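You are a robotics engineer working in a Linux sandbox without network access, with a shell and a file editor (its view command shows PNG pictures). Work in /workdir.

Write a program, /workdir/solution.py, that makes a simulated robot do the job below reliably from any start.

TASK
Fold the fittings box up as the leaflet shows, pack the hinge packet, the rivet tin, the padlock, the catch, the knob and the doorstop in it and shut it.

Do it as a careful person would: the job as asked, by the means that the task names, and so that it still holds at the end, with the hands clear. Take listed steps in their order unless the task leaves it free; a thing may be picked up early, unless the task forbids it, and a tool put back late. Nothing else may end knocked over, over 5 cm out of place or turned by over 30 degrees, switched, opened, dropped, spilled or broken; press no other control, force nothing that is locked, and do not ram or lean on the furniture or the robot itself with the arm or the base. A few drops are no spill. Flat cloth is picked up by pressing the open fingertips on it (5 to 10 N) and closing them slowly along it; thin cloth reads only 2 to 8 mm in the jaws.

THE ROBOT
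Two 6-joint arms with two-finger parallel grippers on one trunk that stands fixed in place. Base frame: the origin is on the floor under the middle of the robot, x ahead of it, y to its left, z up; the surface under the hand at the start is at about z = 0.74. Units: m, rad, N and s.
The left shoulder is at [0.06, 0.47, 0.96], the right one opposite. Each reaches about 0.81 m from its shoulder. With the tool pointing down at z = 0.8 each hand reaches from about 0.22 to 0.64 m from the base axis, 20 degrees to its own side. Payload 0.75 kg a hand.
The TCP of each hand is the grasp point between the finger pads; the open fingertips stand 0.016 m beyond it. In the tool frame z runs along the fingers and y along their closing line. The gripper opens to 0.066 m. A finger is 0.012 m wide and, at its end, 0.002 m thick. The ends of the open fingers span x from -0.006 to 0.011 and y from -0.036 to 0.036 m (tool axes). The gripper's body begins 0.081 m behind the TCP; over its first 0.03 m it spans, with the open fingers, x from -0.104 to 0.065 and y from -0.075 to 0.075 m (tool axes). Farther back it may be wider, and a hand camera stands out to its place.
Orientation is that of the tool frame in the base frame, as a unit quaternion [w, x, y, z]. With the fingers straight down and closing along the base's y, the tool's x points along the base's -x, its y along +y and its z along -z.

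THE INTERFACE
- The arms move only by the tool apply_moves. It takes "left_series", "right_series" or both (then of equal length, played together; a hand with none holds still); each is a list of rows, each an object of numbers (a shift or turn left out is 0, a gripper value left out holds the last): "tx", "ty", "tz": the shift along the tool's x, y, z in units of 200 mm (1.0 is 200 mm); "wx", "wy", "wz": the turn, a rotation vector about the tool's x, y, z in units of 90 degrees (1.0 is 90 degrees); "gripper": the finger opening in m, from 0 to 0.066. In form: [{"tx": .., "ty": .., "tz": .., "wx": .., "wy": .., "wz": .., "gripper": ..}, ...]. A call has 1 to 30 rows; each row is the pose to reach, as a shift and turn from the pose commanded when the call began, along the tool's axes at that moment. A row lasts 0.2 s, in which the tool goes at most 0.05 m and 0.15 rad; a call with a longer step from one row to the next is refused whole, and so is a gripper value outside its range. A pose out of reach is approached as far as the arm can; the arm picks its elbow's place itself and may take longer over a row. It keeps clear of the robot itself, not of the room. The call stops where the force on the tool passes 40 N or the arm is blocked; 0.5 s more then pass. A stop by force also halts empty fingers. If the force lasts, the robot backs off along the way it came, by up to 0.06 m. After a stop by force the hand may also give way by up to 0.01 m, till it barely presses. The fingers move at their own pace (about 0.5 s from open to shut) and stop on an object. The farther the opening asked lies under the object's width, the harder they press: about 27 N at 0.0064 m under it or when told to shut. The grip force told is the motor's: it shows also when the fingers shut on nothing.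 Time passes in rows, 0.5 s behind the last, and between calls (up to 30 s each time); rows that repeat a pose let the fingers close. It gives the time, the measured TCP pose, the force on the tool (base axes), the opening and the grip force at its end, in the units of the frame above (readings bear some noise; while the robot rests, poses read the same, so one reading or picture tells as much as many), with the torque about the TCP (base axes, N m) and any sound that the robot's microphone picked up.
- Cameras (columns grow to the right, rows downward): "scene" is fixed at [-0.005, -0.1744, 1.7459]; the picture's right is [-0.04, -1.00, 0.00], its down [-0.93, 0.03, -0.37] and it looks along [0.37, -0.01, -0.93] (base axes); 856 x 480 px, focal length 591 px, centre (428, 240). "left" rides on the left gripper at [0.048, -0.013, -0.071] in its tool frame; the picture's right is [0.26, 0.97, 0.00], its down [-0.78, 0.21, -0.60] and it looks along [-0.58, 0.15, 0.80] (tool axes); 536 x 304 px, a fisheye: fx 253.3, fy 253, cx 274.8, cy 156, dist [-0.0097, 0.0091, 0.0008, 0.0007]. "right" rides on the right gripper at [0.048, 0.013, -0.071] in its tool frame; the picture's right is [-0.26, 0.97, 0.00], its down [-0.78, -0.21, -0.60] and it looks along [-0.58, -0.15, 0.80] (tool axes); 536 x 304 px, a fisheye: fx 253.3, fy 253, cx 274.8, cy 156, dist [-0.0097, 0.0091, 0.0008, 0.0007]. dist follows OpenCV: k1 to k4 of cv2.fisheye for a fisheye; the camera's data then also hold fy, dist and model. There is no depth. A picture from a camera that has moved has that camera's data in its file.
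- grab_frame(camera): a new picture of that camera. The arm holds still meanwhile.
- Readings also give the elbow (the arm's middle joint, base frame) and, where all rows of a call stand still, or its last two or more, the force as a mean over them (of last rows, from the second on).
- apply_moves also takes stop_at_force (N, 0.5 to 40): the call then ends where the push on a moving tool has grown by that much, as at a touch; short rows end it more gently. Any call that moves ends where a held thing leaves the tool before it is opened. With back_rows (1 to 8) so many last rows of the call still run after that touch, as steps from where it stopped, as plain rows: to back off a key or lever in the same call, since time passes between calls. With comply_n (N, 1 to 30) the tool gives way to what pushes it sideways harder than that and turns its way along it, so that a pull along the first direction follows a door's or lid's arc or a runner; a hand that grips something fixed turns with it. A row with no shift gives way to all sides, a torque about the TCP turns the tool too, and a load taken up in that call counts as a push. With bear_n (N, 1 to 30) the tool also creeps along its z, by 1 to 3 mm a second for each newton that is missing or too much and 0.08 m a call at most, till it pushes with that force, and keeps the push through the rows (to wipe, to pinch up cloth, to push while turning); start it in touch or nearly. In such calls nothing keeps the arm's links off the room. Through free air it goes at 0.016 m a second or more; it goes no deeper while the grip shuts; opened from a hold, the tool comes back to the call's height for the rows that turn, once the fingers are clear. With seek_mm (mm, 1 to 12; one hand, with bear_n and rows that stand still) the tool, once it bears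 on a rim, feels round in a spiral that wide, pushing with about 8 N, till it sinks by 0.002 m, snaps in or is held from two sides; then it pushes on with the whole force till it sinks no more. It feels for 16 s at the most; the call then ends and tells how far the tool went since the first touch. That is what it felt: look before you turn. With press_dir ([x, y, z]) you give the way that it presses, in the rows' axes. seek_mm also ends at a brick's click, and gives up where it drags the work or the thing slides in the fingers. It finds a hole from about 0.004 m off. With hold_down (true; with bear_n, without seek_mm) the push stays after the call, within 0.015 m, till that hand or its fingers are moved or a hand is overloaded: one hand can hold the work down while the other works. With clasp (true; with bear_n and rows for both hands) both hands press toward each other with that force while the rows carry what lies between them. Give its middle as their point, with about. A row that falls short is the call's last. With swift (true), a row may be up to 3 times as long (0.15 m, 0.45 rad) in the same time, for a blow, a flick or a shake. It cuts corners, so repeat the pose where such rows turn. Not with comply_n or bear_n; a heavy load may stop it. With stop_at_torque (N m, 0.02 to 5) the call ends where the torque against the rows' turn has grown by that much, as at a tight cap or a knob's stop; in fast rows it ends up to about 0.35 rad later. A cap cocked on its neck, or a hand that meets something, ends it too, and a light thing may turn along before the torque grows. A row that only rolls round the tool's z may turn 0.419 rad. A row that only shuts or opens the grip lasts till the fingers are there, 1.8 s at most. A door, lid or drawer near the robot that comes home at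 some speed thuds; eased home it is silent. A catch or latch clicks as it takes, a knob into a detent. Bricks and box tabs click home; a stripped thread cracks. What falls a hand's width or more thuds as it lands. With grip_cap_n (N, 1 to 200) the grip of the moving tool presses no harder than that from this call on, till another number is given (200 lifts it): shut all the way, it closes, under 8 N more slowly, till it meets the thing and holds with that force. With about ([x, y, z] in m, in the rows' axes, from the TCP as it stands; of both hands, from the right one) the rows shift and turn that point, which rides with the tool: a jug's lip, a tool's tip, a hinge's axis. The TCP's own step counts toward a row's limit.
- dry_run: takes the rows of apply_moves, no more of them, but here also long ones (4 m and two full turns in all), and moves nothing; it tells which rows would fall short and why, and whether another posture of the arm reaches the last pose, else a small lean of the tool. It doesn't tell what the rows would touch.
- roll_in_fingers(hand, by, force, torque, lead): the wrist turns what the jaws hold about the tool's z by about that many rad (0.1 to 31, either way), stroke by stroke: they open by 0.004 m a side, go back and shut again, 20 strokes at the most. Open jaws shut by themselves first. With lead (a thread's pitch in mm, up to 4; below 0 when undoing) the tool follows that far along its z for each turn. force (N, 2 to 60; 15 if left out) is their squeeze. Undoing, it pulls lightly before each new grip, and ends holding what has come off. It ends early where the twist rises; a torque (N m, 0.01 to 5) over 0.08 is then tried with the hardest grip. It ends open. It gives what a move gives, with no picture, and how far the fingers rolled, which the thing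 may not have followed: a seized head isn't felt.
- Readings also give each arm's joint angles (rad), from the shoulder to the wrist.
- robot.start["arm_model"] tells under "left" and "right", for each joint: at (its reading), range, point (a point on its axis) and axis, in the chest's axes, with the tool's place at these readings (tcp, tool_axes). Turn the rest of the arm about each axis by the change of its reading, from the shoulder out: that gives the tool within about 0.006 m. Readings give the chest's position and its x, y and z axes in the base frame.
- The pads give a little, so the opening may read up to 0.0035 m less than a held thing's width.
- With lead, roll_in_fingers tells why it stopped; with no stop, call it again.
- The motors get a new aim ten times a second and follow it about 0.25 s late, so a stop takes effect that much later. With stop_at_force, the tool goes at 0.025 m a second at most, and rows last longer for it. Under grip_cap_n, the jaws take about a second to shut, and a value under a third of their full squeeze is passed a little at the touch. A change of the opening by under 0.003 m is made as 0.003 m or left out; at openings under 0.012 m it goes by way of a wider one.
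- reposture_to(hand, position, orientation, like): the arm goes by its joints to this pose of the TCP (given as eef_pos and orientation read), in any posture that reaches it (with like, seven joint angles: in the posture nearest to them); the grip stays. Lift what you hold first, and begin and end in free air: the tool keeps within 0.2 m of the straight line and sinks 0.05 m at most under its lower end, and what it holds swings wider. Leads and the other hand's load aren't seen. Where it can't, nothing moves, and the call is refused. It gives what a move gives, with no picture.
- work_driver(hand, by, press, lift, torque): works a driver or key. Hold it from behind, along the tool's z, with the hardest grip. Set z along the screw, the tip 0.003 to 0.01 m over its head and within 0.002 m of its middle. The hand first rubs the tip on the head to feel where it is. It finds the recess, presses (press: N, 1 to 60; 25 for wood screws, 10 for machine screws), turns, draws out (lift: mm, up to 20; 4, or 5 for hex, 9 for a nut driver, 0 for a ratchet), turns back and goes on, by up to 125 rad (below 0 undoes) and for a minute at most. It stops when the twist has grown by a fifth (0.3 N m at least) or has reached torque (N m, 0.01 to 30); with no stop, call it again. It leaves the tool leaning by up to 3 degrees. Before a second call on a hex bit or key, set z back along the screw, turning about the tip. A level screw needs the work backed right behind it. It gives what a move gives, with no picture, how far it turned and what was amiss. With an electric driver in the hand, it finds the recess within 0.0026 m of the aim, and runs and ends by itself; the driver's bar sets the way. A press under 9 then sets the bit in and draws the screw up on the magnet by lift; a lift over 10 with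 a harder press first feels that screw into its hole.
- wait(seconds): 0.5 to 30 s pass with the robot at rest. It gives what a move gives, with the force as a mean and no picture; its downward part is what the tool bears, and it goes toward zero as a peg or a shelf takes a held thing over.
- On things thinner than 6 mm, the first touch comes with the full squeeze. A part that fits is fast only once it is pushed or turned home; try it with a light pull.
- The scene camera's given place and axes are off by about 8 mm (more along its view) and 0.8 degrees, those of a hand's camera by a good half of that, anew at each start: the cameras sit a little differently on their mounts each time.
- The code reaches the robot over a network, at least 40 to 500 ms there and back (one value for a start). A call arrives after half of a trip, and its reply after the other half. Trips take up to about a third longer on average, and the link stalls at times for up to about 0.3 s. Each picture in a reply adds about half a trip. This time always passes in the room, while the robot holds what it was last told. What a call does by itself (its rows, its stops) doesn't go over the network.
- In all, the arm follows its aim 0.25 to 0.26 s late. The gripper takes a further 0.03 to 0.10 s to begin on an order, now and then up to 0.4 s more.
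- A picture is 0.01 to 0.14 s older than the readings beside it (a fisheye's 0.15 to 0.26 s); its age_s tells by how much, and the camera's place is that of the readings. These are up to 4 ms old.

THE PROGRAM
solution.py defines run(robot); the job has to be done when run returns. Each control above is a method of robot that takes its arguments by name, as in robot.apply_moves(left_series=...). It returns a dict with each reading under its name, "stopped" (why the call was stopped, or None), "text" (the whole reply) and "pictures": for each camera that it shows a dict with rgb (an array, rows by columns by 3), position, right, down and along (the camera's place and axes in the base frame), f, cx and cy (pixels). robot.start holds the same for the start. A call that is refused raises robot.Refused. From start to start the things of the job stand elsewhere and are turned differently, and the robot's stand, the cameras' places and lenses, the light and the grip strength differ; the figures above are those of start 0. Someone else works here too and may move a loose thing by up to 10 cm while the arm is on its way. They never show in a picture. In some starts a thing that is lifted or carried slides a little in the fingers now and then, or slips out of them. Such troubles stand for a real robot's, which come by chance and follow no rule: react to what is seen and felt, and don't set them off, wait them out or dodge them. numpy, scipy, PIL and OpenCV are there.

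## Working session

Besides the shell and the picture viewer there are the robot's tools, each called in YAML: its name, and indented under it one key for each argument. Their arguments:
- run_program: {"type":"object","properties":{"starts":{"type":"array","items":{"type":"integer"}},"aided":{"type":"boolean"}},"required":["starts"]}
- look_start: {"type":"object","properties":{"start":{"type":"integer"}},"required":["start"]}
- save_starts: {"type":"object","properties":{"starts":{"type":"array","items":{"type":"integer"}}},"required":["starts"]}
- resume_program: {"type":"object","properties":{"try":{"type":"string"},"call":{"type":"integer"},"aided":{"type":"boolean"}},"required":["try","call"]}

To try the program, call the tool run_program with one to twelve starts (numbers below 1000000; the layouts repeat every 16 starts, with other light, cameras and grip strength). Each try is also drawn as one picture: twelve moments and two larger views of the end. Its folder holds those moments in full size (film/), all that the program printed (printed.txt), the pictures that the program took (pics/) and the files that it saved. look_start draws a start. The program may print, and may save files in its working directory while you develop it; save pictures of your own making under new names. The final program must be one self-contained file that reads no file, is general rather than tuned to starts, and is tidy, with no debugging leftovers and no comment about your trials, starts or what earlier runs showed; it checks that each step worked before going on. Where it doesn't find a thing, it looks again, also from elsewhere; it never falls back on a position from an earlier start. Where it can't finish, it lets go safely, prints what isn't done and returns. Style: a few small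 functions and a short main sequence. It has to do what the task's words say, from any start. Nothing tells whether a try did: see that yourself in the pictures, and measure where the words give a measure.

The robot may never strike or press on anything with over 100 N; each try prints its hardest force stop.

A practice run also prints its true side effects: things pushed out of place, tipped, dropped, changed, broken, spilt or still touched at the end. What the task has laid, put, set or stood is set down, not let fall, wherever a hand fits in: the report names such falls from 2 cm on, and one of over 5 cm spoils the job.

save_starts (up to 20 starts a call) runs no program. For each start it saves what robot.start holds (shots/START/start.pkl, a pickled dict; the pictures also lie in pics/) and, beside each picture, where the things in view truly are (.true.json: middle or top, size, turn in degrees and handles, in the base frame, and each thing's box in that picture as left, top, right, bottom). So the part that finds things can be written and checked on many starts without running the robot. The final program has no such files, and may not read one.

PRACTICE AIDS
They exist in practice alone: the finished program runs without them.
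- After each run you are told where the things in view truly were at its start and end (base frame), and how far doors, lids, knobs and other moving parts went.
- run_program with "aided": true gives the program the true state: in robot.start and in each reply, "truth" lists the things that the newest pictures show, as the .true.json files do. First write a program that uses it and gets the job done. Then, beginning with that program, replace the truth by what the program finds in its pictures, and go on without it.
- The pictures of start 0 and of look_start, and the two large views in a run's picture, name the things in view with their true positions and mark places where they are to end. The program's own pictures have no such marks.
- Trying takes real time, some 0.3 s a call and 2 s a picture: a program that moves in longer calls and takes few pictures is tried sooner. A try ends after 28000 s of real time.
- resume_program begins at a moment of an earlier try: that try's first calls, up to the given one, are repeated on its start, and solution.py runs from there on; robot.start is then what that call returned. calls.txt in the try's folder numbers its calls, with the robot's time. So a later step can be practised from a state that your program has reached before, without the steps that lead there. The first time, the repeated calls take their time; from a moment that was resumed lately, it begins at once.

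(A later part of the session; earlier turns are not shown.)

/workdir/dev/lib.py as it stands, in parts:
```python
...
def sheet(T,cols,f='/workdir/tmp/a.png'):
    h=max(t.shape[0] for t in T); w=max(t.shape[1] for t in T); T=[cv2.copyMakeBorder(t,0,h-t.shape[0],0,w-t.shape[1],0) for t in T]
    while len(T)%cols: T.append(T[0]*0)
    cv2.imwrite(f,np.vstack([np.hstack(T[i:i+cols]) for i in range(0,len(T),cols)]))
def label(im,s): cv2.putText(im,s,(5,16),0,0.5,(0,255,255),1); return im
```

run_program:
  starts: [1018,1019,1020,1021,1022,1023,1024,1025,1026,1027,1028,1029]
  aided: false

```text
start 1018: the program ran to its end; ended at 1288 s after 720 calls; force stops 1, the hardest at 40 N; side effects: none; picture: runs/100_start1018/film.png
truly, at the start (base frame, m): fittings box middle [0.48, 0.035, 0.741], turned 170.0 degrees; hinge packet middle [0.412, -0.39, 0.75], turned 131.0 degrees; fittings box inside top [0.48, 0.033, 0.743], turned 170.0 degrees; rivet tin middle [0.414, -0.305, 0.75], turned 167.0 degrees; padlock middle [0.507, -0.371, 0.748], turned -151.0 degrees; catch middle [0.482, 0.292, 0.748], turned -152.0 degrees; knob middle [0.271, 0.013, 0.752], turned 76.0 degrees; doorstop middle [0.276, 0.212, 0.751], turned 116.0 degrees; fittings box right lid wing middle [0.336, -0.14, 0.741], turned to 0.0 degrees (shut 90.0, open 0.0); fittings box lid flap middle [0.43, -0.245, 0.741], turned to 0.0 degrees (shut 90.0, open 0.0); fittings box right side middle [0.36, 0.056, 0.741], turned to 0.0 degrees (shut 90.0, open 0.0); fittings box lid middle [0.446, -0.156, 0.741], turned to 0.0 degrees (shut 90.0, open 0.0); fittings box right front ear middle [0.377, 0.155, 0.741], turned to -0.0 degrees (shut 90.0, open 0.0);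 fittings box right back ear middle [0.342, -0.042, 0.741], turned to 0.0 degrees (shut 90.0, open 0.0); fittings box back wall middle [0.462, -0.063, 0.741], turned to -0.0 degrees (shut 90.0, open 0.0); fittings box front wall middle [0.497, 0.133, 0.741], turned to -0.0 degrees (shut 90.0, open 0.0)
truly, at the end (base frame, m): fittings box middle [0.38, 0.014, 0.741], turned 180.0 degrees; fittings box inside top [0.38, 0.012, 0.743], turned 180.0 degrees; electrode cap middle [0.351, 0.645, 0.752], turned -90.0 degrees; water tube middle [0.363, 0.735, 0.783], turned -90.0 degrees; blue hose tail middle [0.363, 0.425, 0.773], turned -90.0 degrees; red hose tail middle [0.439, 0.425, 0.773], turned -90.0 degrees; die spring middle [0.326, -0.882, 0.762], turned -90.0 degrees; die spring middle [0.406, -0.882, 0.762], turned -90.0 degrees; leaflet middle [0.689, 0.58, 0.873], turned -90.0 degrees
truly, parts that move: fittings box right lid wing turns from 90 (shut) to 0 (open) degrees: 0 at the start, 0 to 172 on the way, 95.6 at the end; fittings box lid flap turns from 90 (shut) to 0 (open) degrees: 0 at the start, -25.6 to 117.9 on the way, 86.8 at the end; fittings box right side turns from 90 (shut) to 0 (open) degrees: 0 at the start, 0 to 143.5 on the way, 89.5 at the end; fittings box lid turns from 90 (shut) to 0 (open) degrees: 0 at the start, -4.2 to 92.9 on the way, 92.9 at the end; fittings box right front ear turns from 90 (shut) to 0 (open) degrees: -0 at the start, -20.1 to 136.3 on the way, 89.6 at the end; fittings box right back ear turns from 90 (shut) to 0 (open) degrees: 0 at the start, -20.1 to 144.6 on the way, 89.4 at the end; fittings box back wall turns from 90 (shut) to 0 (open) degrees: -0 at the start, -1.2 to 90.5 on the way, 87.6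 at the end; fittings box front wall turns from 90 (shut) to 0 (open) degrees: -0 at the start, -0.1 to 90.5 on the way, 89.5 at the end
Trouble: stopped in row 3 (right hand): the force on the tool passed its limit at 40 N (the readings are from after the stop); the commanded pose is now the measured one
The box is folded, packed and shut.

start 1019: the program ran to its end; ended at 1172 s after 641 calls; force stops 1, the hardest at 40 N; side effects: none; picture: runs/100_start1019/film.png
truly, at the start (base frame, m): fittings box middle [0.389, -0.011, 0.741], turned 161.0 degrees; hinge packet middle [0.503, -0.385, 0.75], turned -13.0 degrees; fittings box inside top [0.389, -0.013, 0.743], turned 161.0 degrees; rivet tin middle [0.529, -0.194, 0.75], turned -176.0 degrees; padlock middle [0.6, -0.273, 0.748], turned 173.0 degrees; catch middle [0.41, 0.324, 0.748], turned -66.0 degrees; knob middle [0.413, 0.231, 0.752], turned -27.0 degrees; doorstop middle [0.582, 0.169, 0.751], turned 58.0 degrees; fittings box inner wall middle [0.441, 0.137, 0.741], turned to -0.0 degrees (shut 90.0, open 0.0); fittings box right front ear middle [0.307, 0.123, 0.741], turned to -0.0 degrees (shut 90.0, open 0.0); fittings box wall top middle [0.432, 0.11, 0.741], turned to -0.0 degrees (shut 90.0, open 0.0); fittings box front wall middle [0.422, 0.083, 0.741], turned to -0.0 degrees (shut 90.0, open 0.0); fittings box back wall middle [0.356, -0.106, 0.741], turned to -0.0 degrees (shut 90.0, open 0.0); fittings box lid middle [0.325, -0.195, 0.741], turned to -0.0 degrees (shut 90.0, open 0.0); fittings box right back ear middle [0.241, -0.065, 0.741], turned to 0.0 degrees (shut 90.0, open 0.0); fittings box right lid wing middle [0.219, -0.161, 0.741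], turned to 0.0 degrees (shut 90.0, open 0.0)
truly, at the end (base frame, m): fittings box middle [0.378, 0.025, 0.741], turned 180.0 degrees; electrode cap middle [0.351, 0.695, 0.752], turned -90.0 degrees; blue hose tail middle [0.363, 0.475, 0.773], turned -90.0 degrees; water tube middle [0.363, 0.785, 0.783], turned -90.0 degrees; red hose tail middle [0.439, 0.475, 0.773], turned -90.0 degrees; die spring middle [0.326, -0.832, 0.762], turned -90.0 degrees; die spring middle [0.406, -0.832, 0.762], turned -90.0 degrees; leaflet middle [0.69, 0.63, 0.873], turned -90.0 degrees; flat hinge middle [0.331, 0.985, 0.759], turned -90.0 degrees
truly, parts that move: fittings box inner wall turns from 90 (shut) to 0 (open) degrees: -0 at the start, -1.6 to 105.9 on the way, 94.3 at the end; fittings box right front ear turns from 90 (shut) to 0 (open) degrees: -0 at the start, -18.4 to 136.6 on the way, 89.6 at the end; fittings box wall top turns from 90 (shut) to 0 (open) degrees: -0 at the start, -0 to 97.4 on the way, 84.9 at the end; fittings box front wall turns from 90 (shut) to 0 (open) degrees: -0 at the start, -0.1 to 90.5 on the way, 89.5 at the end; fittings box back wall turns from 90 (shut) to 0 (open) degrees: -0 at the start, -0.5 to 90.5 on the way, 87.6 at the end; fittings box lid turns from 90 (shut) to 0 (open) degrees: -0 at the start, -6.1 to 92.9 on the way, 92.9 at the end; fittings box right back ear turns from 90 (shut) to 0 (open) degrees: 0 at the start, -18.3 to 146 on the way, 89.4 at the end; fittings box right lid wing turns from 90 (shut) to 0 (open) degrees: 0 at the start, 0 to 172 on the way, 96 at the end
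Trouble: stopped in row 3 (right hand): the force on the tool passed its limit at 40 N (the readings are from after the stop); the commanded pose is now the measured one
The box is folded, packed and shut.

start 1020: the program ran to its end; ended at 1171 s after 636 calls; force stops 0; side effects: none; picture: runs/100_start1020/film.png
truly, at the start (base frame, m): fittings box middle [0.399, 0.006, 0.741], turned 169.0 degrees; hinge packet middle [0.448, -0.398, 0.75], turned -76.0 degrees; fittings box inside top [0.399, 0.005, 0.743], turned 169.0 degrees; rivet tin middle [0.714, -0.375, 0.75], turned -101.0 degrees; padlock middle [0.585, -0.269, 0.748], turned 13.0 degrees; catch middle [0.366, 0.314, 0.748], turned 40.0 degrees; knob middle [0.444, 0.296, 0.752], turned -21.0 degrees; doorstop middle [0.301, 0.262, 0.751], turned 74.0 degrees; fittings box inner wall middle [0.428, 0.161, 0.741], turned to -0.0 degrees (shut 90.0, open 0.0); fittings box wall top middle [0.423, 0.133, 0.741], turned to -0.0 degrees (shut 90.0, open 0.0); fittings box front wall middle [0.418, 0.104, 0.741], turned to -0.0 degrees (shut 90.0, open 0.0); fittings box right front ear middle [0.298, 0.127, 0.741], turned to -0.0 degrees (shut 90.0, open 0.0); fittings box lid middle [0.363, -0.185, 0.741], turned to -0.0 degrees (shut 90.0, open 0.0); fittings box lid flap middle [0.346, -0.273, 0.741], turned to 0.0 degrees (shut 90.0, open 0.0); fittings box left lid wing middle [0.472, -0.208, 0.741], turned to 0.0 degrees (shut 90.0, open 0.0); fittings box back wall middle [0.381, -0.092, 0.741], turned to -0.0 degrees (shut 90.0, open 0.0)
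truly, at the end (base frame, m): fittings box middle [0.384, 0.031, 0.741], turned -178.0 degrees; fittings box inside top [0.384, 0.029, 0.743], turned -178.0 degrees; electrode cap middle [0.351, 0.645, 0.752], turned -90.0 degrees; water tube middle [0.363, 0.735, 0.783], turned -90.0 degrees; blue hose tail middle [0.363, 0.425, 0.773], turned -90.0 degrees; red hose tail middle [0.439, 0.425, 0.773], turned -90.0 degrees; die spring middle [0.326, -0.882, 0.762], turned -90.0 degrees; die spring middle [0.406, -0.882, 0.762], turned -90.0 degrees; leaflet middle [0.69, 0.58, 0.873], turned -90.0 degrees
truly, parts that move: fittings box inner wall turns from 90 (shut) to 0 (open) degrees: -0 at the start, -1.6 to 110 on the way, 95.4 at the end; fittings box wall top turns from 90 (shut) to 0 (open) degrees: -0 at the start, -0.3 to 97.3 on the way, 83.8 at the end; fittings box front wall turns from 90 (shut) to 0 (open) degrees: -0 at the start, -0.1 to 90.5 on the way, 89.5 at the end; fittings box right front ear turns from 90 (shut) to 0 (open) degrees: -0 at the start, -20.4 to 140.5 on the way, 89.6 at the end; fittings box lid turns from 90 (shut) to 0 (open) degrees: -0 at the start, -3.2 to 92.3 on the way, 91 at the end; fittings box lid flap turns from 90 (shut) to 0 (open) degrees: 0 at the start, -25.5 to 129.4 on the way, 88.5 at the end; fittings box left lid wing turns from 90 (shut) to 0 (open) degrees: 0 at the start, 0 to 172 on the way, 96.7 at the end; fittings box back wall turns from 90 (shut) to 0 (open) degrees: -0 at the start, -0.3 to 90.5 on the way, 87.4 at the end
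The box is folded, packed and shut.

start 1021: the program ran to its end; ended at 1248 s after 658 calls; force stops 0; side effects: none; picture: runs/100_start1021/film.png
truly, at the start (base frame, m): fittings box middle [0.465, 0.047, 0.741], turned 154.0 degrees; hinge packet middle [0.313, -0.274, 0.75], turned 65.0 degrees; fittings box inside top [0.464, 0.046, 0.743], turned 154.0 degrees; rivet tin middle [0.401, -0.31, 0.75], turned -42.0 degrees; padlock middle [0.566, -0.293, 0.748], turned 99.0 degrees; catch middle [0.581, 0.265, 0.748], turned 164.0 degrees; knob middle [0.407, 0.276, 0.752], turned -38.0 degrees; doorstop middle [0.377, 0.337, 0.751], turned -168.0 degrees; fittings box right side middle [0.354, 0.1, 0.741], turned to 0.0 degrees (shut 90.0, open 0.0); fittings box right front ear middle [0.398, 0.19, 0.741], turned to -0.0 degrees (shut 90.0, open 0.0); fittings box right back ear middle [0.312, 0.011, 0.741], turned to 0.0 degrees (shut 90.0, open 0.0); fittings box lid middle [0.38, -0.128, 0.741], turned to 0.0 degrees (shut 90.0, open 0.0); fittings box lid flap middle [0.341, -0.209, 0.741], turned to 0.0 degrees (shut 90.0, open 0.0); fittings box right lid wing middle [0.278, -0.082, 0.741], turned to 0.0 degrees (shut 90.0, open 0.0); fittings box front wall middle [0.508, 0.137, 0.741], turned to -0.0 degrees (shut 90.0, open 0.0); fittings box back wall middle [0.421, -0.043, 0.741], turned to -0.0 degrees (shut 90.0, open 0.0)
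truly, at the end (base frame, m): fittings box middle [0.39, 0.021, 0.741], turned 179.0 degrees; electrode cap middle [0.351, 0.645, 0.752], turned -90.0 degrees; blue hose tail middle [0.363, 0.425, 0.773], turned -90.0 degrees; red hose tail middle [0.439, 0.425, 0.773], turned -90.0 degrees; die spring middle [0.326, -0.882, 0.762], turned -90.0 degrees; die spring middle [0.406, -0.882, 0.762], turned -90.0 degrees; leaflet middle [0.69, 0.58, 0.873], turned -90.0 degrees
truly, parts that move: fittings box right side turns from 90 (shut) to 0 (open) degrees: 0 at the start, 0 to 144.1 on the way, 89.5 at the end; fittings box right front ear turns from 90 (shut) to 0 (open) degrees: -0 at the start, -21.8 to 140.1 on the way, 89.6 at the end; fittings box right back ear turns from 90 (shut) to 0 (open) degrees: 0 at the start, -21.8 to 146.3 on the way, 89.4 at the end; fittings box lid turns from 90 (shut) to 0 (open) degrees: 0 at the start, -4.5 to 92.8 on the way, 92.5 at the end; fittings box lid flap turns from 90 (shut) to 0 (open) degrees: 0 at the start, -26 to 124.5 on the way, 87.2 at the end; fittings box right lid wing turns from 90 (shut) to 0 (open) degrees: 0 at the start, 0 to 172 on the way, 98.1 at the end; fittings box front wall turns from 90 (shut) to 0 (open) degrees: -0 at the start, -0.1 to 90.5 on the way, 89.5 at the end; fittings box back wall turns from 90 (shut) to 0 (open) degrees: -0 at the start, -1 to 90.5 on the way, 87.6 at the end
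The box is folded, packed and shut.

start 1022: the program ran to its end; ended at 1456 s after 739 calls; force stops 1, the hardest at 40 N; side effects: none; picture: runs/100_start1022/film.png
truly, at the start (base frame, m): fittings box middle [0.394, 0.196, 0.741], turned 177.0 degrees; hinge packet middle [0.345, -0.236, 0.75], turned 68.0 degrees; fittings box inside top [0.394, 0.194, 0.743], turned 177.0 degrees; rivet tin middle [0.484, -0.199, 0.75], turned 120.0 degrees; padlock middle [0.597, -0.212, 0.748], turned 25.0 degrees; catch middle [0.484, 0.434, 0.748], turned 68.0 degrees; knob middle [0.593, 0.377, 0.752], turned 85.0 degrees; doorstop middle [0.396, 0.446, 0.751], turned -69.0 degrees; fittings box lid flap middle [0.377, -0.088, 0.741], turned to 0.0 degrees (shut 90.0, open 0.0); fittings box lid middle [0.383, 0.002, 0.741], turned to 0.0 degrees (shut 90.0, open 0.0); fittings box right lid wing middle [0.271, 0.005, 0.741], turned to 0.0 degrees (shut 90.0, open 0.0); fittings box wall top middle [0.402, 0.324, 0.741], turned to -0.0 degrees (shut 90.0, open 0.0); fittings box inner wall middle [0.404, 0.352, 0.741], turned to -0.0 degrees (shut 90.0, open 0.0); fittings box front wall middle [0.401, 0.295, 0.741], turned to -0.0 degrees (shut 90.0, open 0.0); fittings box left front ear middle [0.522, 0.288, 0.741], turned to -0.0 degrees (shut 90.0, open 0.0); fittings box left lid wing middle [0.494, -0.008, 0.741], turned to 0.0 degrees (shut 90.0, open 0.0)
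truly, at the end (base frame, m): fittings box middle [0.386, 0.021, 0.741], turned -179.0 degrees; blue hose tail middle [0.313, 0.525, 0.773], turned -90.0 degrees; red hose tail middle [0.389, 0.525, 0.773], turned -90.0 degrees; electrode cap middle [0.301, 0.745, 0.752], turned -90.0 degrees; water tube middle [0.313, 0.835, 0.783], turned -90.0 degrees; leaflet middle [0.639, 0.68, 0.873], turned -90.0 degrees
truly, parts that move: fittings box lid flap turns from 90 (shut) to 0 (open) degrees: 0 at the start, -25.8 to 120.5 on the way, 87.6 at the end; fittings box lid turns from 90 (shut) to 0 (open) degrees: 0 at the start, -6.6 to 92.3 on the way, 92.1 at the end; fittings box right lid wing turns from 90 (shut) to 0 (open) degrees: 0 at the start, 0 to 172 on the way, 96.1 at the end; fittings box wall top turns from 90 (shut) to 0 (open) degrees: -0 at the start, -0 to 97.6 on the way, 81.3 at the end; fittings box inner wall turns from 90 (shut) to 0 (open) degrees: -0 at the start, -0.1 to 109.2 on the way, 97.8 at the end; fittings box front wall turns from 90 (shut) to 0 (open) degrees: -0 at the start, -0.1 to 90.5 on the way, 89.5 at the end; fittings box left front ear turns from 90 (shut) to 0 (open) degrees: -0 at the start, -28.4 to 133.7 on the way, 89.6 at the end; fittings box left lid wing turns from 90 (shut) to 0 (open) degrees: 0 at the start, 0 to 172 on the way, 97.1 at the end
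Trouble: stopped in row 1 (right hand): the force on the tool passed its limit at 40 N (the readings are from after the stop); the commanded pose is now the measured one
The box is folded, packed and shut.

start 1023: the program ran to its end; ended at 1323 s after 671 calls; force stops 0; side effects: none; picture: runs/100_start1023/film.png
truly, at the start (base frame, m): fittings box middle [0.391, 0.016, 0.741], turned 178.0 degrees; hinge packet middle [0.687, -0.311, 0.75], turned -86.0 degrees; fittings box inside top [0.391, 0.014, 0.743], turned 178.0 degrees; rivet tin middle [0.525, -0.289, 0.75], turned -31.0 degrees; padlock middle [0.457, -0.334, 0.748], turned 78.0 degrees; catch middle [0.437, 0.267, 0.748], turned 96.0 degrees; knob middle [0.385, 0.297, 0.752], turned -76.0 degrees; doorstop middle [0.666, 0.284, 0.751], turned -121.0 degrees; fittings box inner wall middle [0.397, 0.172, 0.741], turned to -0.0 degrees (shut 90.0, open 0.0); fittings box wall top middle [0.396, 0.144, 0.741], turned to -0.0 degrees (shut 90.0, open 0.0); fittings box front wall middle [0.395, 0.115, 0.741], turned to -0.0 degrees (shut 90.0, open 0.0); fittings box back wall middle [0.387, -0.084, 0.741], turned to -0.0 degrees (shut 90.0, open 0.0); fittings box right front ear middle [0.273, 0.12, 0.741], turned to -0.0 degrees (shut 90.0, open 0.0); fittings box lid middle [0.383, -0.179, 0.741], turned to 0.0 degrees (shut 90.0, open 0.0); fittings box right back ear middle [0.265, -0.079, 0.741], turned to 0.0 degrees (shut 90.0, open 0.0); fittings box right lid wing middle [0.272, -0.177, 0.741], turned to 0.0 degrees (shut 90.0, open 0.0)
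truly, at the end (base frame, m): fittings box middle [0.388, 0.025, 0.741], turned 178.0 degrees; electrode cap middle [0.351, 0.645, 0.752], turned -90.0 degrees; water tube middle [0.363, 0.735, 0.783], turned -90.0 degrees; blue hose tail middle [0.363, 0.425, 0.773], turned -90.0 degrees; red hose tail middle [0.439, 0.425, 0.773], turned -90.0 degrees; die spring middle [0.326, -0.882, 0.762], turned -90.0 degrees; die spring middle [0.406, -0.882, 0.762], turned -90.0 degrees; flat hinge middle [0.331, 0.935, 0.759], turned -90.0 degrees; leaflet middle [0.69, 0.58, 0.873], turned -90.0 degrees; tabbed flap middle [0.201, 0.935, 0.764], turned -90.0 degrees
truly, parts that move: fittings box inner wall turns from 90 (shut) to 0 (open) degrees: -0 at the start, -0.7 to 109.3 on the way, 96.8 at the end; fittings box wall top turns from 90 (shut) to 0 (open) degrees: -0 at the start, -0.1 to 96.9 on the way, 82.4 at the end; fittings box front wall turns from 90 (shut) to 0 (open) degrees: -0 at the start, -0.1 to 90.5 on the way, 89.5 at the end; fittings box back wall turns from 90 (shut) to 0 (open) degrees: -0 at the start, -1 to 90.5 on the way, 87.6 at the end; fittings box right front ear turns from 90 (shut) to 0 (open) degrees: -0 at the start, -23.8 to 138.8 on the way, 89.6 at the end; fittings box lid turns from 90 (shut) to 0 (open) degrees: 0 at the start, -7.7 to 93.1 on the way, 93.1 at the end; fittings box right back ear turns from 90 (shut) to 0 (open) degrees: 0 at the start, -23.8 to 145 on the way, 89.4 at the end; fittings box right lid wing turns from 90 (shut) to 0 (open) degrees: 0 at the start, 0 to 171.3 on the way, 95.8 at the end
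The box is folded, packed and shut.

start 1024: the program ran to its end; ended at 1222 s after 685 calls; force stops 0; side effects: none; picture: runs/100_start1024/film.png
truly, at the start (base frame, m): fittings box middle [0.391, -0.166, 0.741], turned 159.0 degrees; hinge packet middle [0.306, -0.532, 0.75], turned 62.0 degrees; fittings box inside top [0.391, -0.168, 0.743], turned 159.0 degrees; rivet tin middle [0.555, -0.358, 0.75], turned -12.0 degrees; padlock middle [0.395, -0.462, 0.748], turned -167.0 degrees; catch middle [0.298, 0.192, 0.748], turned 112.0 degrees; knob middle [0.391, 0.18, 0.752], turned -83.0 degrees; doorstop middle [0.576, 0.173, 0.751], turned 49.0 degrees; fittings box left lid wing middle [0.425, -0.39, 0.741], turned to 0.0 degrees (shut 90.0, open 0.0); fittings box lid flap middle [0.29, -0.432, 0.741], turned to 0.0 degrees (shut 90.0, open 0.0); fittings box lid middle [0.322, -0.348, 0.741], turned to -0.0 degrees (shut 90.0, open 0.0); fittings box left back ear middle [0.47, -0.302, 0.741], turned to 0.0 degrees (shut 90.0, open 0.0); fittings box back wall middle [0.356, -0.259, 0.741], turned to -0.0 degrees (shut 90.0, open 0.0); fittings box right lid wing middle [0.217, -0.311, 0.741], turned to 0.0 degrees (shut 90.0, open 0.0); fittings box right front ear middle [0.313, -0.029, 0.741], turned to -0.0 degrees (shut 90.0, open 0.0); fittings box left side middle [0.506, -0.21, 0.741], turned to 0.0 degrees (shut 90.0, open 0.0)
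truly, at the end (base frame, m): fittings box middle [0.375, 0.03, 0.741], turned -179.0 degrees; water tube middle [0.363, 0.635, 0.783], turned -90.0 degrees; electrode cap middle [0.351, 0.545, 0.752], turned -90.0 degrees; flat hinge middle [0.331, 0.835, 0.759], turned -90.0 degrees; blue hose tail middle [0.363, 0.325, 0.773], turned -90.0 degrees; red hose tail middle [0.439, 0.325, 0.773], turned -90.0 degrees; leaflet middle [0.69, 0.48, 0.873], turned -90.0 degrees; die spring middle [0.326, -0.982, 0.762], turned -90.0 degrees
truly, parts that move: fittings box left lid wing turns from 90 (shut) to 0 (open) degrees: 0 at the start, -0.4 to 172 on the way, 96.9 at the end; fittings box lid flap turns from 90 (shut) to 0 (open) degrees: 0 at the start, -25.4 to 128.8 on the way, 88.2 at the end; fittings box lid turns from 90 (shut) to 0 (open) degrees: -0 at the start, -1.1 to 92.3 on the way, 91.3 at the end; fittings box left back ear turns from 90 (shut) to 0 (open) degrees: 0 at the start, -20.2 to 152 on the way, 89.4 at the end; fittings box back wall turns from 90 (shut) to 0 (open) degrees: -0 at the start, -0.3 to 90.5 on the way, 87.5 at the end; fittings box right lid wing turns from 90 (shut) to 0 (open) degrees: 0 at the start, 0 to 172 on the way, 97.2 at the end; fittings box right front ear turns from 90 (shut) to 0 (open) degrees: -0 at the start, -18.4 to 143.7 on the way, 89.6 at the end; fittings box left side turns from 90 (shut) to 0 (open) degrees: 0 at the start, 0 to 143.6 on the way, 89.5 at the end
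The box is folded, packed and shut.

start 1025: the program ran to its end; ended at 1196 s after 684 calls; force stops 0; side effects: none; picture: runs/100_start1025/film.png
truly, at the start (base frame, m): fittings box middle [0.39, 0.049, 0.741], turned 178.0 degrees; hinge packet middle [0.348, -0.34, 0.75], turned -32.0 degrees; fittings box inside top [0.389, 0.048, 0.743], turned 178.0 degrees; rivet tin middle [0.555, -0.208, 0.75], turned 45.0 degrees; padlock middle [0.691, -0.293, 0.748], turned -155.0 degrees; catch middle [0.415, 0.367, 0.748], turned 116.0 degrees; knob middle [0.294, 0.367, 0.752], turned 133.0 degrees; doorstop middle [0.579, 0.17, 0.751], turned -27.0 degrees; fittings box right front ear middle [0.27, 0.153, 0.741], turned to -0.0 degrees (shut 90.0, open 0.0); fittings box front wall middle [0.392, 0.149, 0.741], turned to -0.0 degrees (shut 90.0, open 0.0); die spring middle [0.326, -0.882, 0.762], turned -90.0 degrees; fittings box wall top middle [0.393, 0.178, 0.741], turned to -0.0 degrees (shut 90.0, open 0.0); fittings box right side middle [0.267, 0.053, 0.741], turned to 0.0 degrees (shut 90.0, open 0.0); fittings box inner wall middle [0.394, 0.206, 0.741], turned to -0.0 degrees (shut 90.0, open 0.0); die spring middle [0.406, -0.882, 0.762], turned -90.0 degrees; fittings box right back ear middle [0.265, -0.046, 0.741], turned to 0.0 degrees (shut 90.0, open 0.0)
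truly, at the end (base frame, m): fittings box middle [0.373, 0.028, 0.741], turned -180.0 degrees; fittings box inside top [0.373, 0.026, 0.743], turned -180.0 degrees; electrode cap middle [0.351, 0.645, 0.752], turned -90.0 degrees; water tube middle [0.363, 0.735, 0.783], turned -90.0 degrees; blue hose tail middle [0.363, 0.425, 0.773], turned -90.0 degrees; red hose tail middle [0.439, 0.425, 0.773], turned -90.0 degrees; die spring middle [0.326, -0.882, 0.762], turned -90.0 degrees; die spring middle [0.406, -0.882, 0.762], turned -90.0 degrees; tabbed flap middle [0.201, 0.935, 0.764], turned -90.0 degrees; leaflet middle [0.689, 0.58, 0.873], turned -90.0 degrees
truly, parts that move: fittings box right front ear turns from 90 (shut) to 0 (open) degrees: -0 at the start, -14.6 to 137.9 on the way, 89.6 at the end; fittings box front wall turns from 90 (shut) to 0 (open) degrees: -0 at the start, -0.1 to 90.5 on the way, 89.4 at the end; fittings box wall top turns from 90 (shut) to 0 (open) degrees: -0 at the start, -0.4 to 98.3 on the way, 91.4 at the end; fittings box right side turns from 90 (shut) to 0 (open) degrees: 0 at the start, 0 to 141.6 on the way, 89.5 at the end; fittings box inner wall turns from 90 (shut) to 0 (open) degrees: -0 at the start, -0.3 to 108.4 on the way, 87.8 at the end; fittings box right back ear turns from 90 (shut) to 0 (open) degrees: 0 at the start, -14.6 to 145.5 on the way, 89.4 at the end; fittings box left front ear turns from 90 (shut) to 0 (open) degrees: -0 at the start, -21.2 to 135.1 on the way, 89.6 at the end; fittings box left side turns from 90 (shut) to 0 (open) degrees: 0 at the start, 0 to 144 on the way, 89.6 at the end
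The box is folded, packed and shut.

start 1026: the program ran to its end; ended at 1185 s after 661 calls; force stops 0; side effects: none; picture: runs/100_start1026/film.png
truly, at the start (base frame, m): fittings box middle [0.434, -0.006, 0.741], turned 171.0 degrees; hinge packet middle [0.415, -0.48, 0.75], turned 177.0 degrees; fittings box inside top [0.433, -0.008, 0.743], turned 171.0 degrees; rivet tin middle [0.328, -0.354, 0.75], turned 100.0 degrees; padlock middle [0.519, -0.403, 0.748], turned 176.0 degrees; catch middle [0.536, 0.209, 0.748], turned -7.0 degrees; knob middle [0.323, 0.276, 0.752], turned 88.0 degrees; doorstop middle [0.472, 0.254, 0.751], turned -100.0 degrees; fittings box lid middle [0.404, -0.198, 0.741], turned to 0.0 degrees (shut 90.0, open 0.0); fittings box lid flap middle [0.39, -0.287, 0.741], turned to 0.0 degrees (shut 90.0, open 0.0); fittings box left lid wing middle [0.514, -0.218, 0.741], turned to 0.0 degrees (shut 90.0, open 0.0); fittings box right lid wing middle [0.293, -0.184, 0.741], turned to 0.0 degrees (shut 90.0, open 0.0); fittings box back wall middle [0.418, -0.105, 0.741], turned to -0.0 degrees (shut 90.0, open 0.0); fittings box left back ear middle [0.539, -0.123, 0.741], turned to 0.0 degrees (shut 90.0, open 0.0); fittings box right front ear middle [0.328, 0.111, 0.741], turned to -0.0 degrees (shut 90.0, open 0.0); fittings box right back ear middle [0.298, -0.086, 0.741], turned to 0.0 degrees (shut 90.0, open 0.0)
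truly, at the end (base frame, m): fittings box middle [0.379, 0.026, 0.741], turned 179.0 degrees; fittings box inside top [0.379, 0.024, 0.743], turned 179.0 degrees; water tube middle [0.363, 0.635, 0.783], turned -90.0 degrees; electrode cap middle [0.351, 0.545, 0.752], turned -90.0 degrees; blue hose tail middle [0.363, 0.325, 0.773], turned -90.0 degrees; red hose tail middle [0.439, 0.325, 0.773], turned -90.0 degrees; leaflet middle [0.69, 0.48, 0.873], turned -90.0 degrees; die spring middle [0.326, -0.982, 0.762], turned -90.0 degrees
truly, parts that move: fittings box lid turns from 90 (shut) to 0 (open) degrees: 0 at the start, -10.5 to 92.3 on the way, 92 at the end; fittings box lid flap turns from 90 (shut) to 0 (open) degrees: 0 at the start, -22.6 to 117.5 on the way, 87.7 at the end; fittings box left lid wing turns from 90 (shut) to 0 (open) degrees: 0 at the start, 0 to 172 on the way, 96.9 at the end; fittings box right lid wing turns from 90 (shut) to 0 (open) degrees: 0 at the start, 0 to 164.9 on the way, 91.3 at the end; fittings box back wall turns from 90 (shut) to 0 (open) degrees: -0 at the start, -1 to 90.5 on the way, 87.5 at the end; fittings box left back ear turns from 90 (shut) to 0 (open) degrees: 0 at the start, -27 to 151.8 on the way, 89.4 at the end; fittings box right front ear turns from 90 (shut) to 0 (open) degrees: -0 at the start, -24.5 to 138.6 on the way, 89.6 at the end; fittings box right back ear turns from 90 (shut) to 0 (open) degrees: 0 at the start, -24.5 to 147.2 on the way, 89.4 at the end
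The box is folded, packed and shut.

start 1027: the program ran to its end; ended at 1206 s after 697 calls; force stops 0; side effects: none; picture: runs/100_start1027/film.png
truly, at the start (base frame, m): fittings box middle [0.431, 0.046, 0.741], turned 175.0 degrees; hinge packet middle [0.342, -0.304, 0.75], turned -164.0 degrees; fittings box inside top [0.431, 0.044, 0.743], turned 175.0 degrees; rivet tin middle [0.449, -0.362, 0.75], turned 37.0 degrees; padlock middle [0.686, -0.288, 0.748], turned 63.0 degrees; catch middle [0.304, 0.286, 0.748], turned -53.0 degrees; knob middle [0.542, 0.375, 0.752], turned 35.0 degrees; doorstop middle [0.468, 0.293, 0.751], turned -63.0 degrees; fittings box right front ear middle [0.318, 0.157, 0.741], turned to -0.0 degrees (shut 90.0, open 0.0); fittings box inner wall middle [0.445, 0.203, 0.741], turned to -0.0 degrees (shut 90.0, open 0.0); fittings box wall top middle [0.443, 0.174, 0.741], turned to -0.0 degrees (shut 90.0, open 0.0); fittings box front wall middle [0.44, 0.146, 0.741], turned to -0.0 degrees (shut 90.0, open 0.0); fittings box right side middle [0.309, 0.057, 0.741], turned to 0.0 degrees (shut 90.0, open 0.0); fittings box left front ear middle [0.561, 0.134, 0.741], turned to -0.0 degrees (shut 90.0, open 0.0); fittings box right back ear middle [0.3, -0.041, 0.741], turned to 0.0 degrees (shut 90.0, open 0.0); fittings box right lid wing middle [0.302, -0.14, 0.741], turned to 0.0 degrees (shut 90.0, open 0.0)
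truly, at the end (base frame, m): fittings box middle [0.391, 0.02, 0.741], turned 180.0 degrees; electrode cap middle [0.351, 0.695, 0.752], turned -90.0 degrees; blue hose tail middle [0.363, 0.475, 0.773], turned -90.0 degrees; water tube middle [0.363, 0.785, 0.783], turned -90.0 degrees; red hose tail middle [0.439, 0.475, 0.773], turned -90.0 degrees; die spring middle [0.326, -0.832, 0.762], turned -90.0 degrees; die spring middle [0.406, -0.832, 0.762], turned -90.0 degrees; leaflet middle [0.69, 0.63, 0.873], turned -90.0 degrees
truly, parts that move: fittings box right front ear turns from 90 (shut) to 0 (open) degrees: -0 at the start, -16.2 to 136.4 on the way, 89.6 at the end; fittings box inner wall turns from 90 (shut) to 0 (open) degrees: -0 at the start, -0.3 to 110.1 on the way, 98.1 at the end; fittings box wall top turns from 90 (shut) to 0 (open) degrees: -0 at the start, -0.4 to 95.3 on the way, 81 at the end; fittings box front wall turns from 90 (shut) to 0 (open) degrees: -0 at the start, -0 to 90.5 on the way, 89.5 at the end; fittings box right side turns from 90 (shut) to 0 (open) degrees: 0 at the start, 0 to 142.1 on the way, 89.5 at the end; fittings box left front ear turns from 90 (shut) to 0 (open) degrees: -0 at the start, -23.5 to 131.6 on the way, 89.6 at the end; fittings box right back ear turns from 90 (shut) to 0 (open) degrees: 0 at the start, -16.2 to 144.2 on the way, 89.4 at the end; fittings box right lid wing turns from 90 (shut) to 0 (open) degrees: 0 at the start, -0.2 to 172 on the way, 95.9 at the end
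The box is folded, packed and shut.

start 1028: the program ran to its end; ended at 1261 s after 664 calls; force stops 0; side effects: none; picture: runs/100_start1028/film.png
truly, at the start (base frame, m): fittings box middle [0.459, -0.005, 0.741], turned -172.0 degrees; hinge packet middle [0.384, -0.355, 0.75], turned -170.0 degrees; fittings box inside top [0.459, -0.007, 0.743], turned -172.0 degrees; rivet tin middle [0.288, -0.333, 0.75], turned 8.0 degrees; padlock middle [0.543, -0.38, 0.748], turned 105.0 degrees; catch middle [0.533, 0.266, 0.748], turned 125.0 degrees; knob middle [0.652, 0.172, 0.752], turned 58.0 degrees; doorstop middle [0.304, 0.2, 0.751], turned 117.0 degrees; fittings box right front ear middle [0.323, 0.076, 0.741], turned to -0.0 degrees (shut 90.0, open 0.0); fittings box right side middle [0.338, -0.023, 0.741], turned to 0.0 degrees (shut 90.0, open 0.0); fittings box front wall middle [0.444, 0.094, 0.741], turned to -0.0 degrees (shut 90.0, open 0.0); fittings box wall top middle [0.44, 0.122, 0.741], turned to -0.0 degrees (shut 90.0, open 0.0); fittings box inner wall middle [0.436, 0.15, 0.741], turned to -0.0 degrees (shut 90.0, open 0.0); fittings box right lid wing middle [0.377, -0.216, 0.741], turned to 0.0 degrees (shut 90.0, open 0.0); fittings box right back ear middle [0.352, -0.121, 0.741], turned to 0.0 degrees (shut 90.0, open 0.0); fittings box lid middle [0.487, -0.197, 0.741], turned to 0.0 degrees (shut 90.0, open 0.0)
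truly, at the end (base frame, m): fittings box middle [0.379, 0.009, 0.741], turned 179.0 degrees; water tube middle [0.363, 0.685, 0.783], turned -90.0 degrees; electrode cap middle [0.351, 0.595, 0.752], turned -90.0 degrees; blue hose tail middle [0.363, 0.375, 0.773], turned -90.0 degrees; red hose tail middle [0.439, 0.375, 0.773], turned -90.0 degrees; die spring middle [0.326, -0.932, 0.762], turned -90.0 degrees; die spring middle [0.406, -0.932, 0.762], turned -90.0 degrees; leaflet middle [0.689, 0.53, 0.873], turned -90.0 degrees
truly, parts that move: fittings box right front ear turns from 90 (shut) to 0 (open) degrees: -0 at the start, -27.9 to 135.2 on the way, 89.6 at the end; fittings box right side turns from 90 (shut) to 0 (open) degrees: 0 at the start, 0 to 146.6 on the way, 89.5 at the end; fittings box front wall turns from 90 (shut) to 0 (open) degrees: -0 at the start, -0 to 90.5 on the way, 89.5 at the end; fittings box wall top turns from 90 (shut) to 0 (open) degrees: -0 at the start, -0 to 97.4 on the way, 81 at the end; fittings box inner wall turns from 90 (shut) to 0 (open) degrees: -0 at the start, -0.9 to 110 on the way, 98.1 at the end; fittings box right lid wing turns from 90 (shut) to 0 (open) degrees: 0 at the start, 0 to 172 on the way, 96.2 at the end; fittings box right back ear turns from 90 (shut) to 0 (open) degrees: 0 at the start, -27.9 to 148.6 on the way, 89.4 at the end; fittings box lid turns from 90 (shut) to 0 (open) degrees: 0 at the start, -8.1 to 92.3 on the way, 91 at the end
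The box is folded, packed and shut.

start 1029: the program ran to its end; ended at 1473 s after 722 calls; force stops 0; side effects: none; picture: runs/100_start1029/film.png
truly, at the start (base frame, m): fittings box middle [0.464, -0.002, 0.741], turned -176.0 degrees; hinge packet middle [0.381, -0.353, 0.75], turned -104.0 degrees; fittings box inside top [0.465, -0.004, 0.743], turned -176.0 degrees; rivet tin middle [0.305, -0.367, 0.75], turned -108.0 degrees; padlock middle [0.607, -0.329, 0.748], turned 4.0 degrees; catch middle [0.686, 0.251, 0.748], turned 113.0 degrees; knob middle [0.532, 0.275, 0.752], turned -39.0 degrees; doorstop middle [0.324, 0.209, 0.751], turned 148.0 degrees; fittings box right front ear middle [0.336, 0.089, 0.741], turned to -0.0 degrees (shut 90.0, open 0.0); fittings box right lid wing middle [0.367, -0.207, 0.741], turned to 0.0 degrees (shut 90.0, open 0.0); fittings box wall top middle [0.456, 0.126, 0.741], turned to -0.0 degrees (shut 90.0, open 0.0); fittings box right side middle [0.343, -0.011, 0.741], turned to 0.0 degrees (shut 90.0, open 0.0); fittings box front wall middle [0.458, 0.097, 0.741], turned to -0.0 degrees (shut 90.0, open 0.0); fittings box inner wall middle [0.454, 0.154, 0.741], turned to -0.0 degrees (shut 90.0, open 0.0); fittings box right back ear middle [0.35, -0.11, 0.741], turned to 0.0 degrees (shut 90.0, open 0.0); fittings box lid middle [0.478, -0.196, 0.741], turned to 0.0 degrees (shut 90.0, open 0.0)
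truly, at the end (base frame, m): fittings box middle [0.384, 0.028, 0.741], turned -179.0 degrees; die spring middle [0.326, -0.882, 0.762], turned -90.0 degrees; die spring middle [0.406, -0.882, 0.762], turned -90.0 degrees
truly, parts that move: fittings box right front ear turns from 90 (shut) to 0 (open) degrees: -0 at the start, -26.5 to 139.1 on the way, 89.6 at the end; fittings box right lid wing turns from 90 (shut) to 0 (open) degrees: 0 at the start, 0 to 172 on the way, 96.4 at the end; fittings box wall top turns from 90 (shut) to 0 (open) degrees: -0 at the start, -0.2 to 97.4 on the way, 84 at the end; fittings box right side turns from 90 (shut) to 0 (open) degrees: 0 at the start, 0 to 145.8 on the way, 89.5 at the end; fittings box front wall turns from 90 (shut) to 0 (open) degrees: -0 at the start, -0.1 to 90.5 on the way, 89.5 at the end; fittings box inner wall turns from 90 (shut) to 0 (open) degrees: -0 at the start, -0.1 to 109.6 on the way, 95.1 at the end; fittings box right back ear turns from 90 (shut) to 0 (open) degrees: 0 at the start, -26.5 to 146.9 on the way, 89.4 at the end; fittings box lid turns from 90 (shut) to 0 (open) degrees: 0 at the start, -2.8 to 92.8 on the way, 92.8 at the end
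The box is folded, packed and shut.
```

```bash
cd /workdir/dev; ls ../runs/100_start1018/pics | tail -22 | grep png | tr '\n' ' '; cat > t36.py <<'E'
from lib import *
import sys
run=sys.argv[1]
T=[];U=[]
for d in sorted(glob.glob(f'/workdir/runs/{run}_start*')):
    fs=sorted(glob.glob(d+'/pics/*.png'),key=lambda f:int(f.split('/')[-1].split('_')[0]))
    k=max(i for i,f in enumerate(fs) if 'scene' in f)
    g=lambda f:np.clip(255*(cv2.imread(f)/255)**0.75,0,255).astype(np.uint8)
    T.append(label(cv2.resize(g(fs[k])[40:400,110:750],(533,300),interpolation=cv2.INTER_AREA),d[-4:]))
    U.append(label(cv2.rotate(g(fs[k-3]),cv2.ROTATE_180),d[-4:]+' '+fs[k-3].split('/')[-1]))
sheet(T,3); import shutil; shutil.copy('/workdir/tmp/a.png','/workdir/tmp/b.png'); sheet(U,3)
E
python3 t36.py 100
```

```text
692_left.png 711_left.png 713_left.png 726_left.png 738_left.png 739_right.png 765_scene.png 767_left.png 769_left.png 772_right.png 774_right.png 
```

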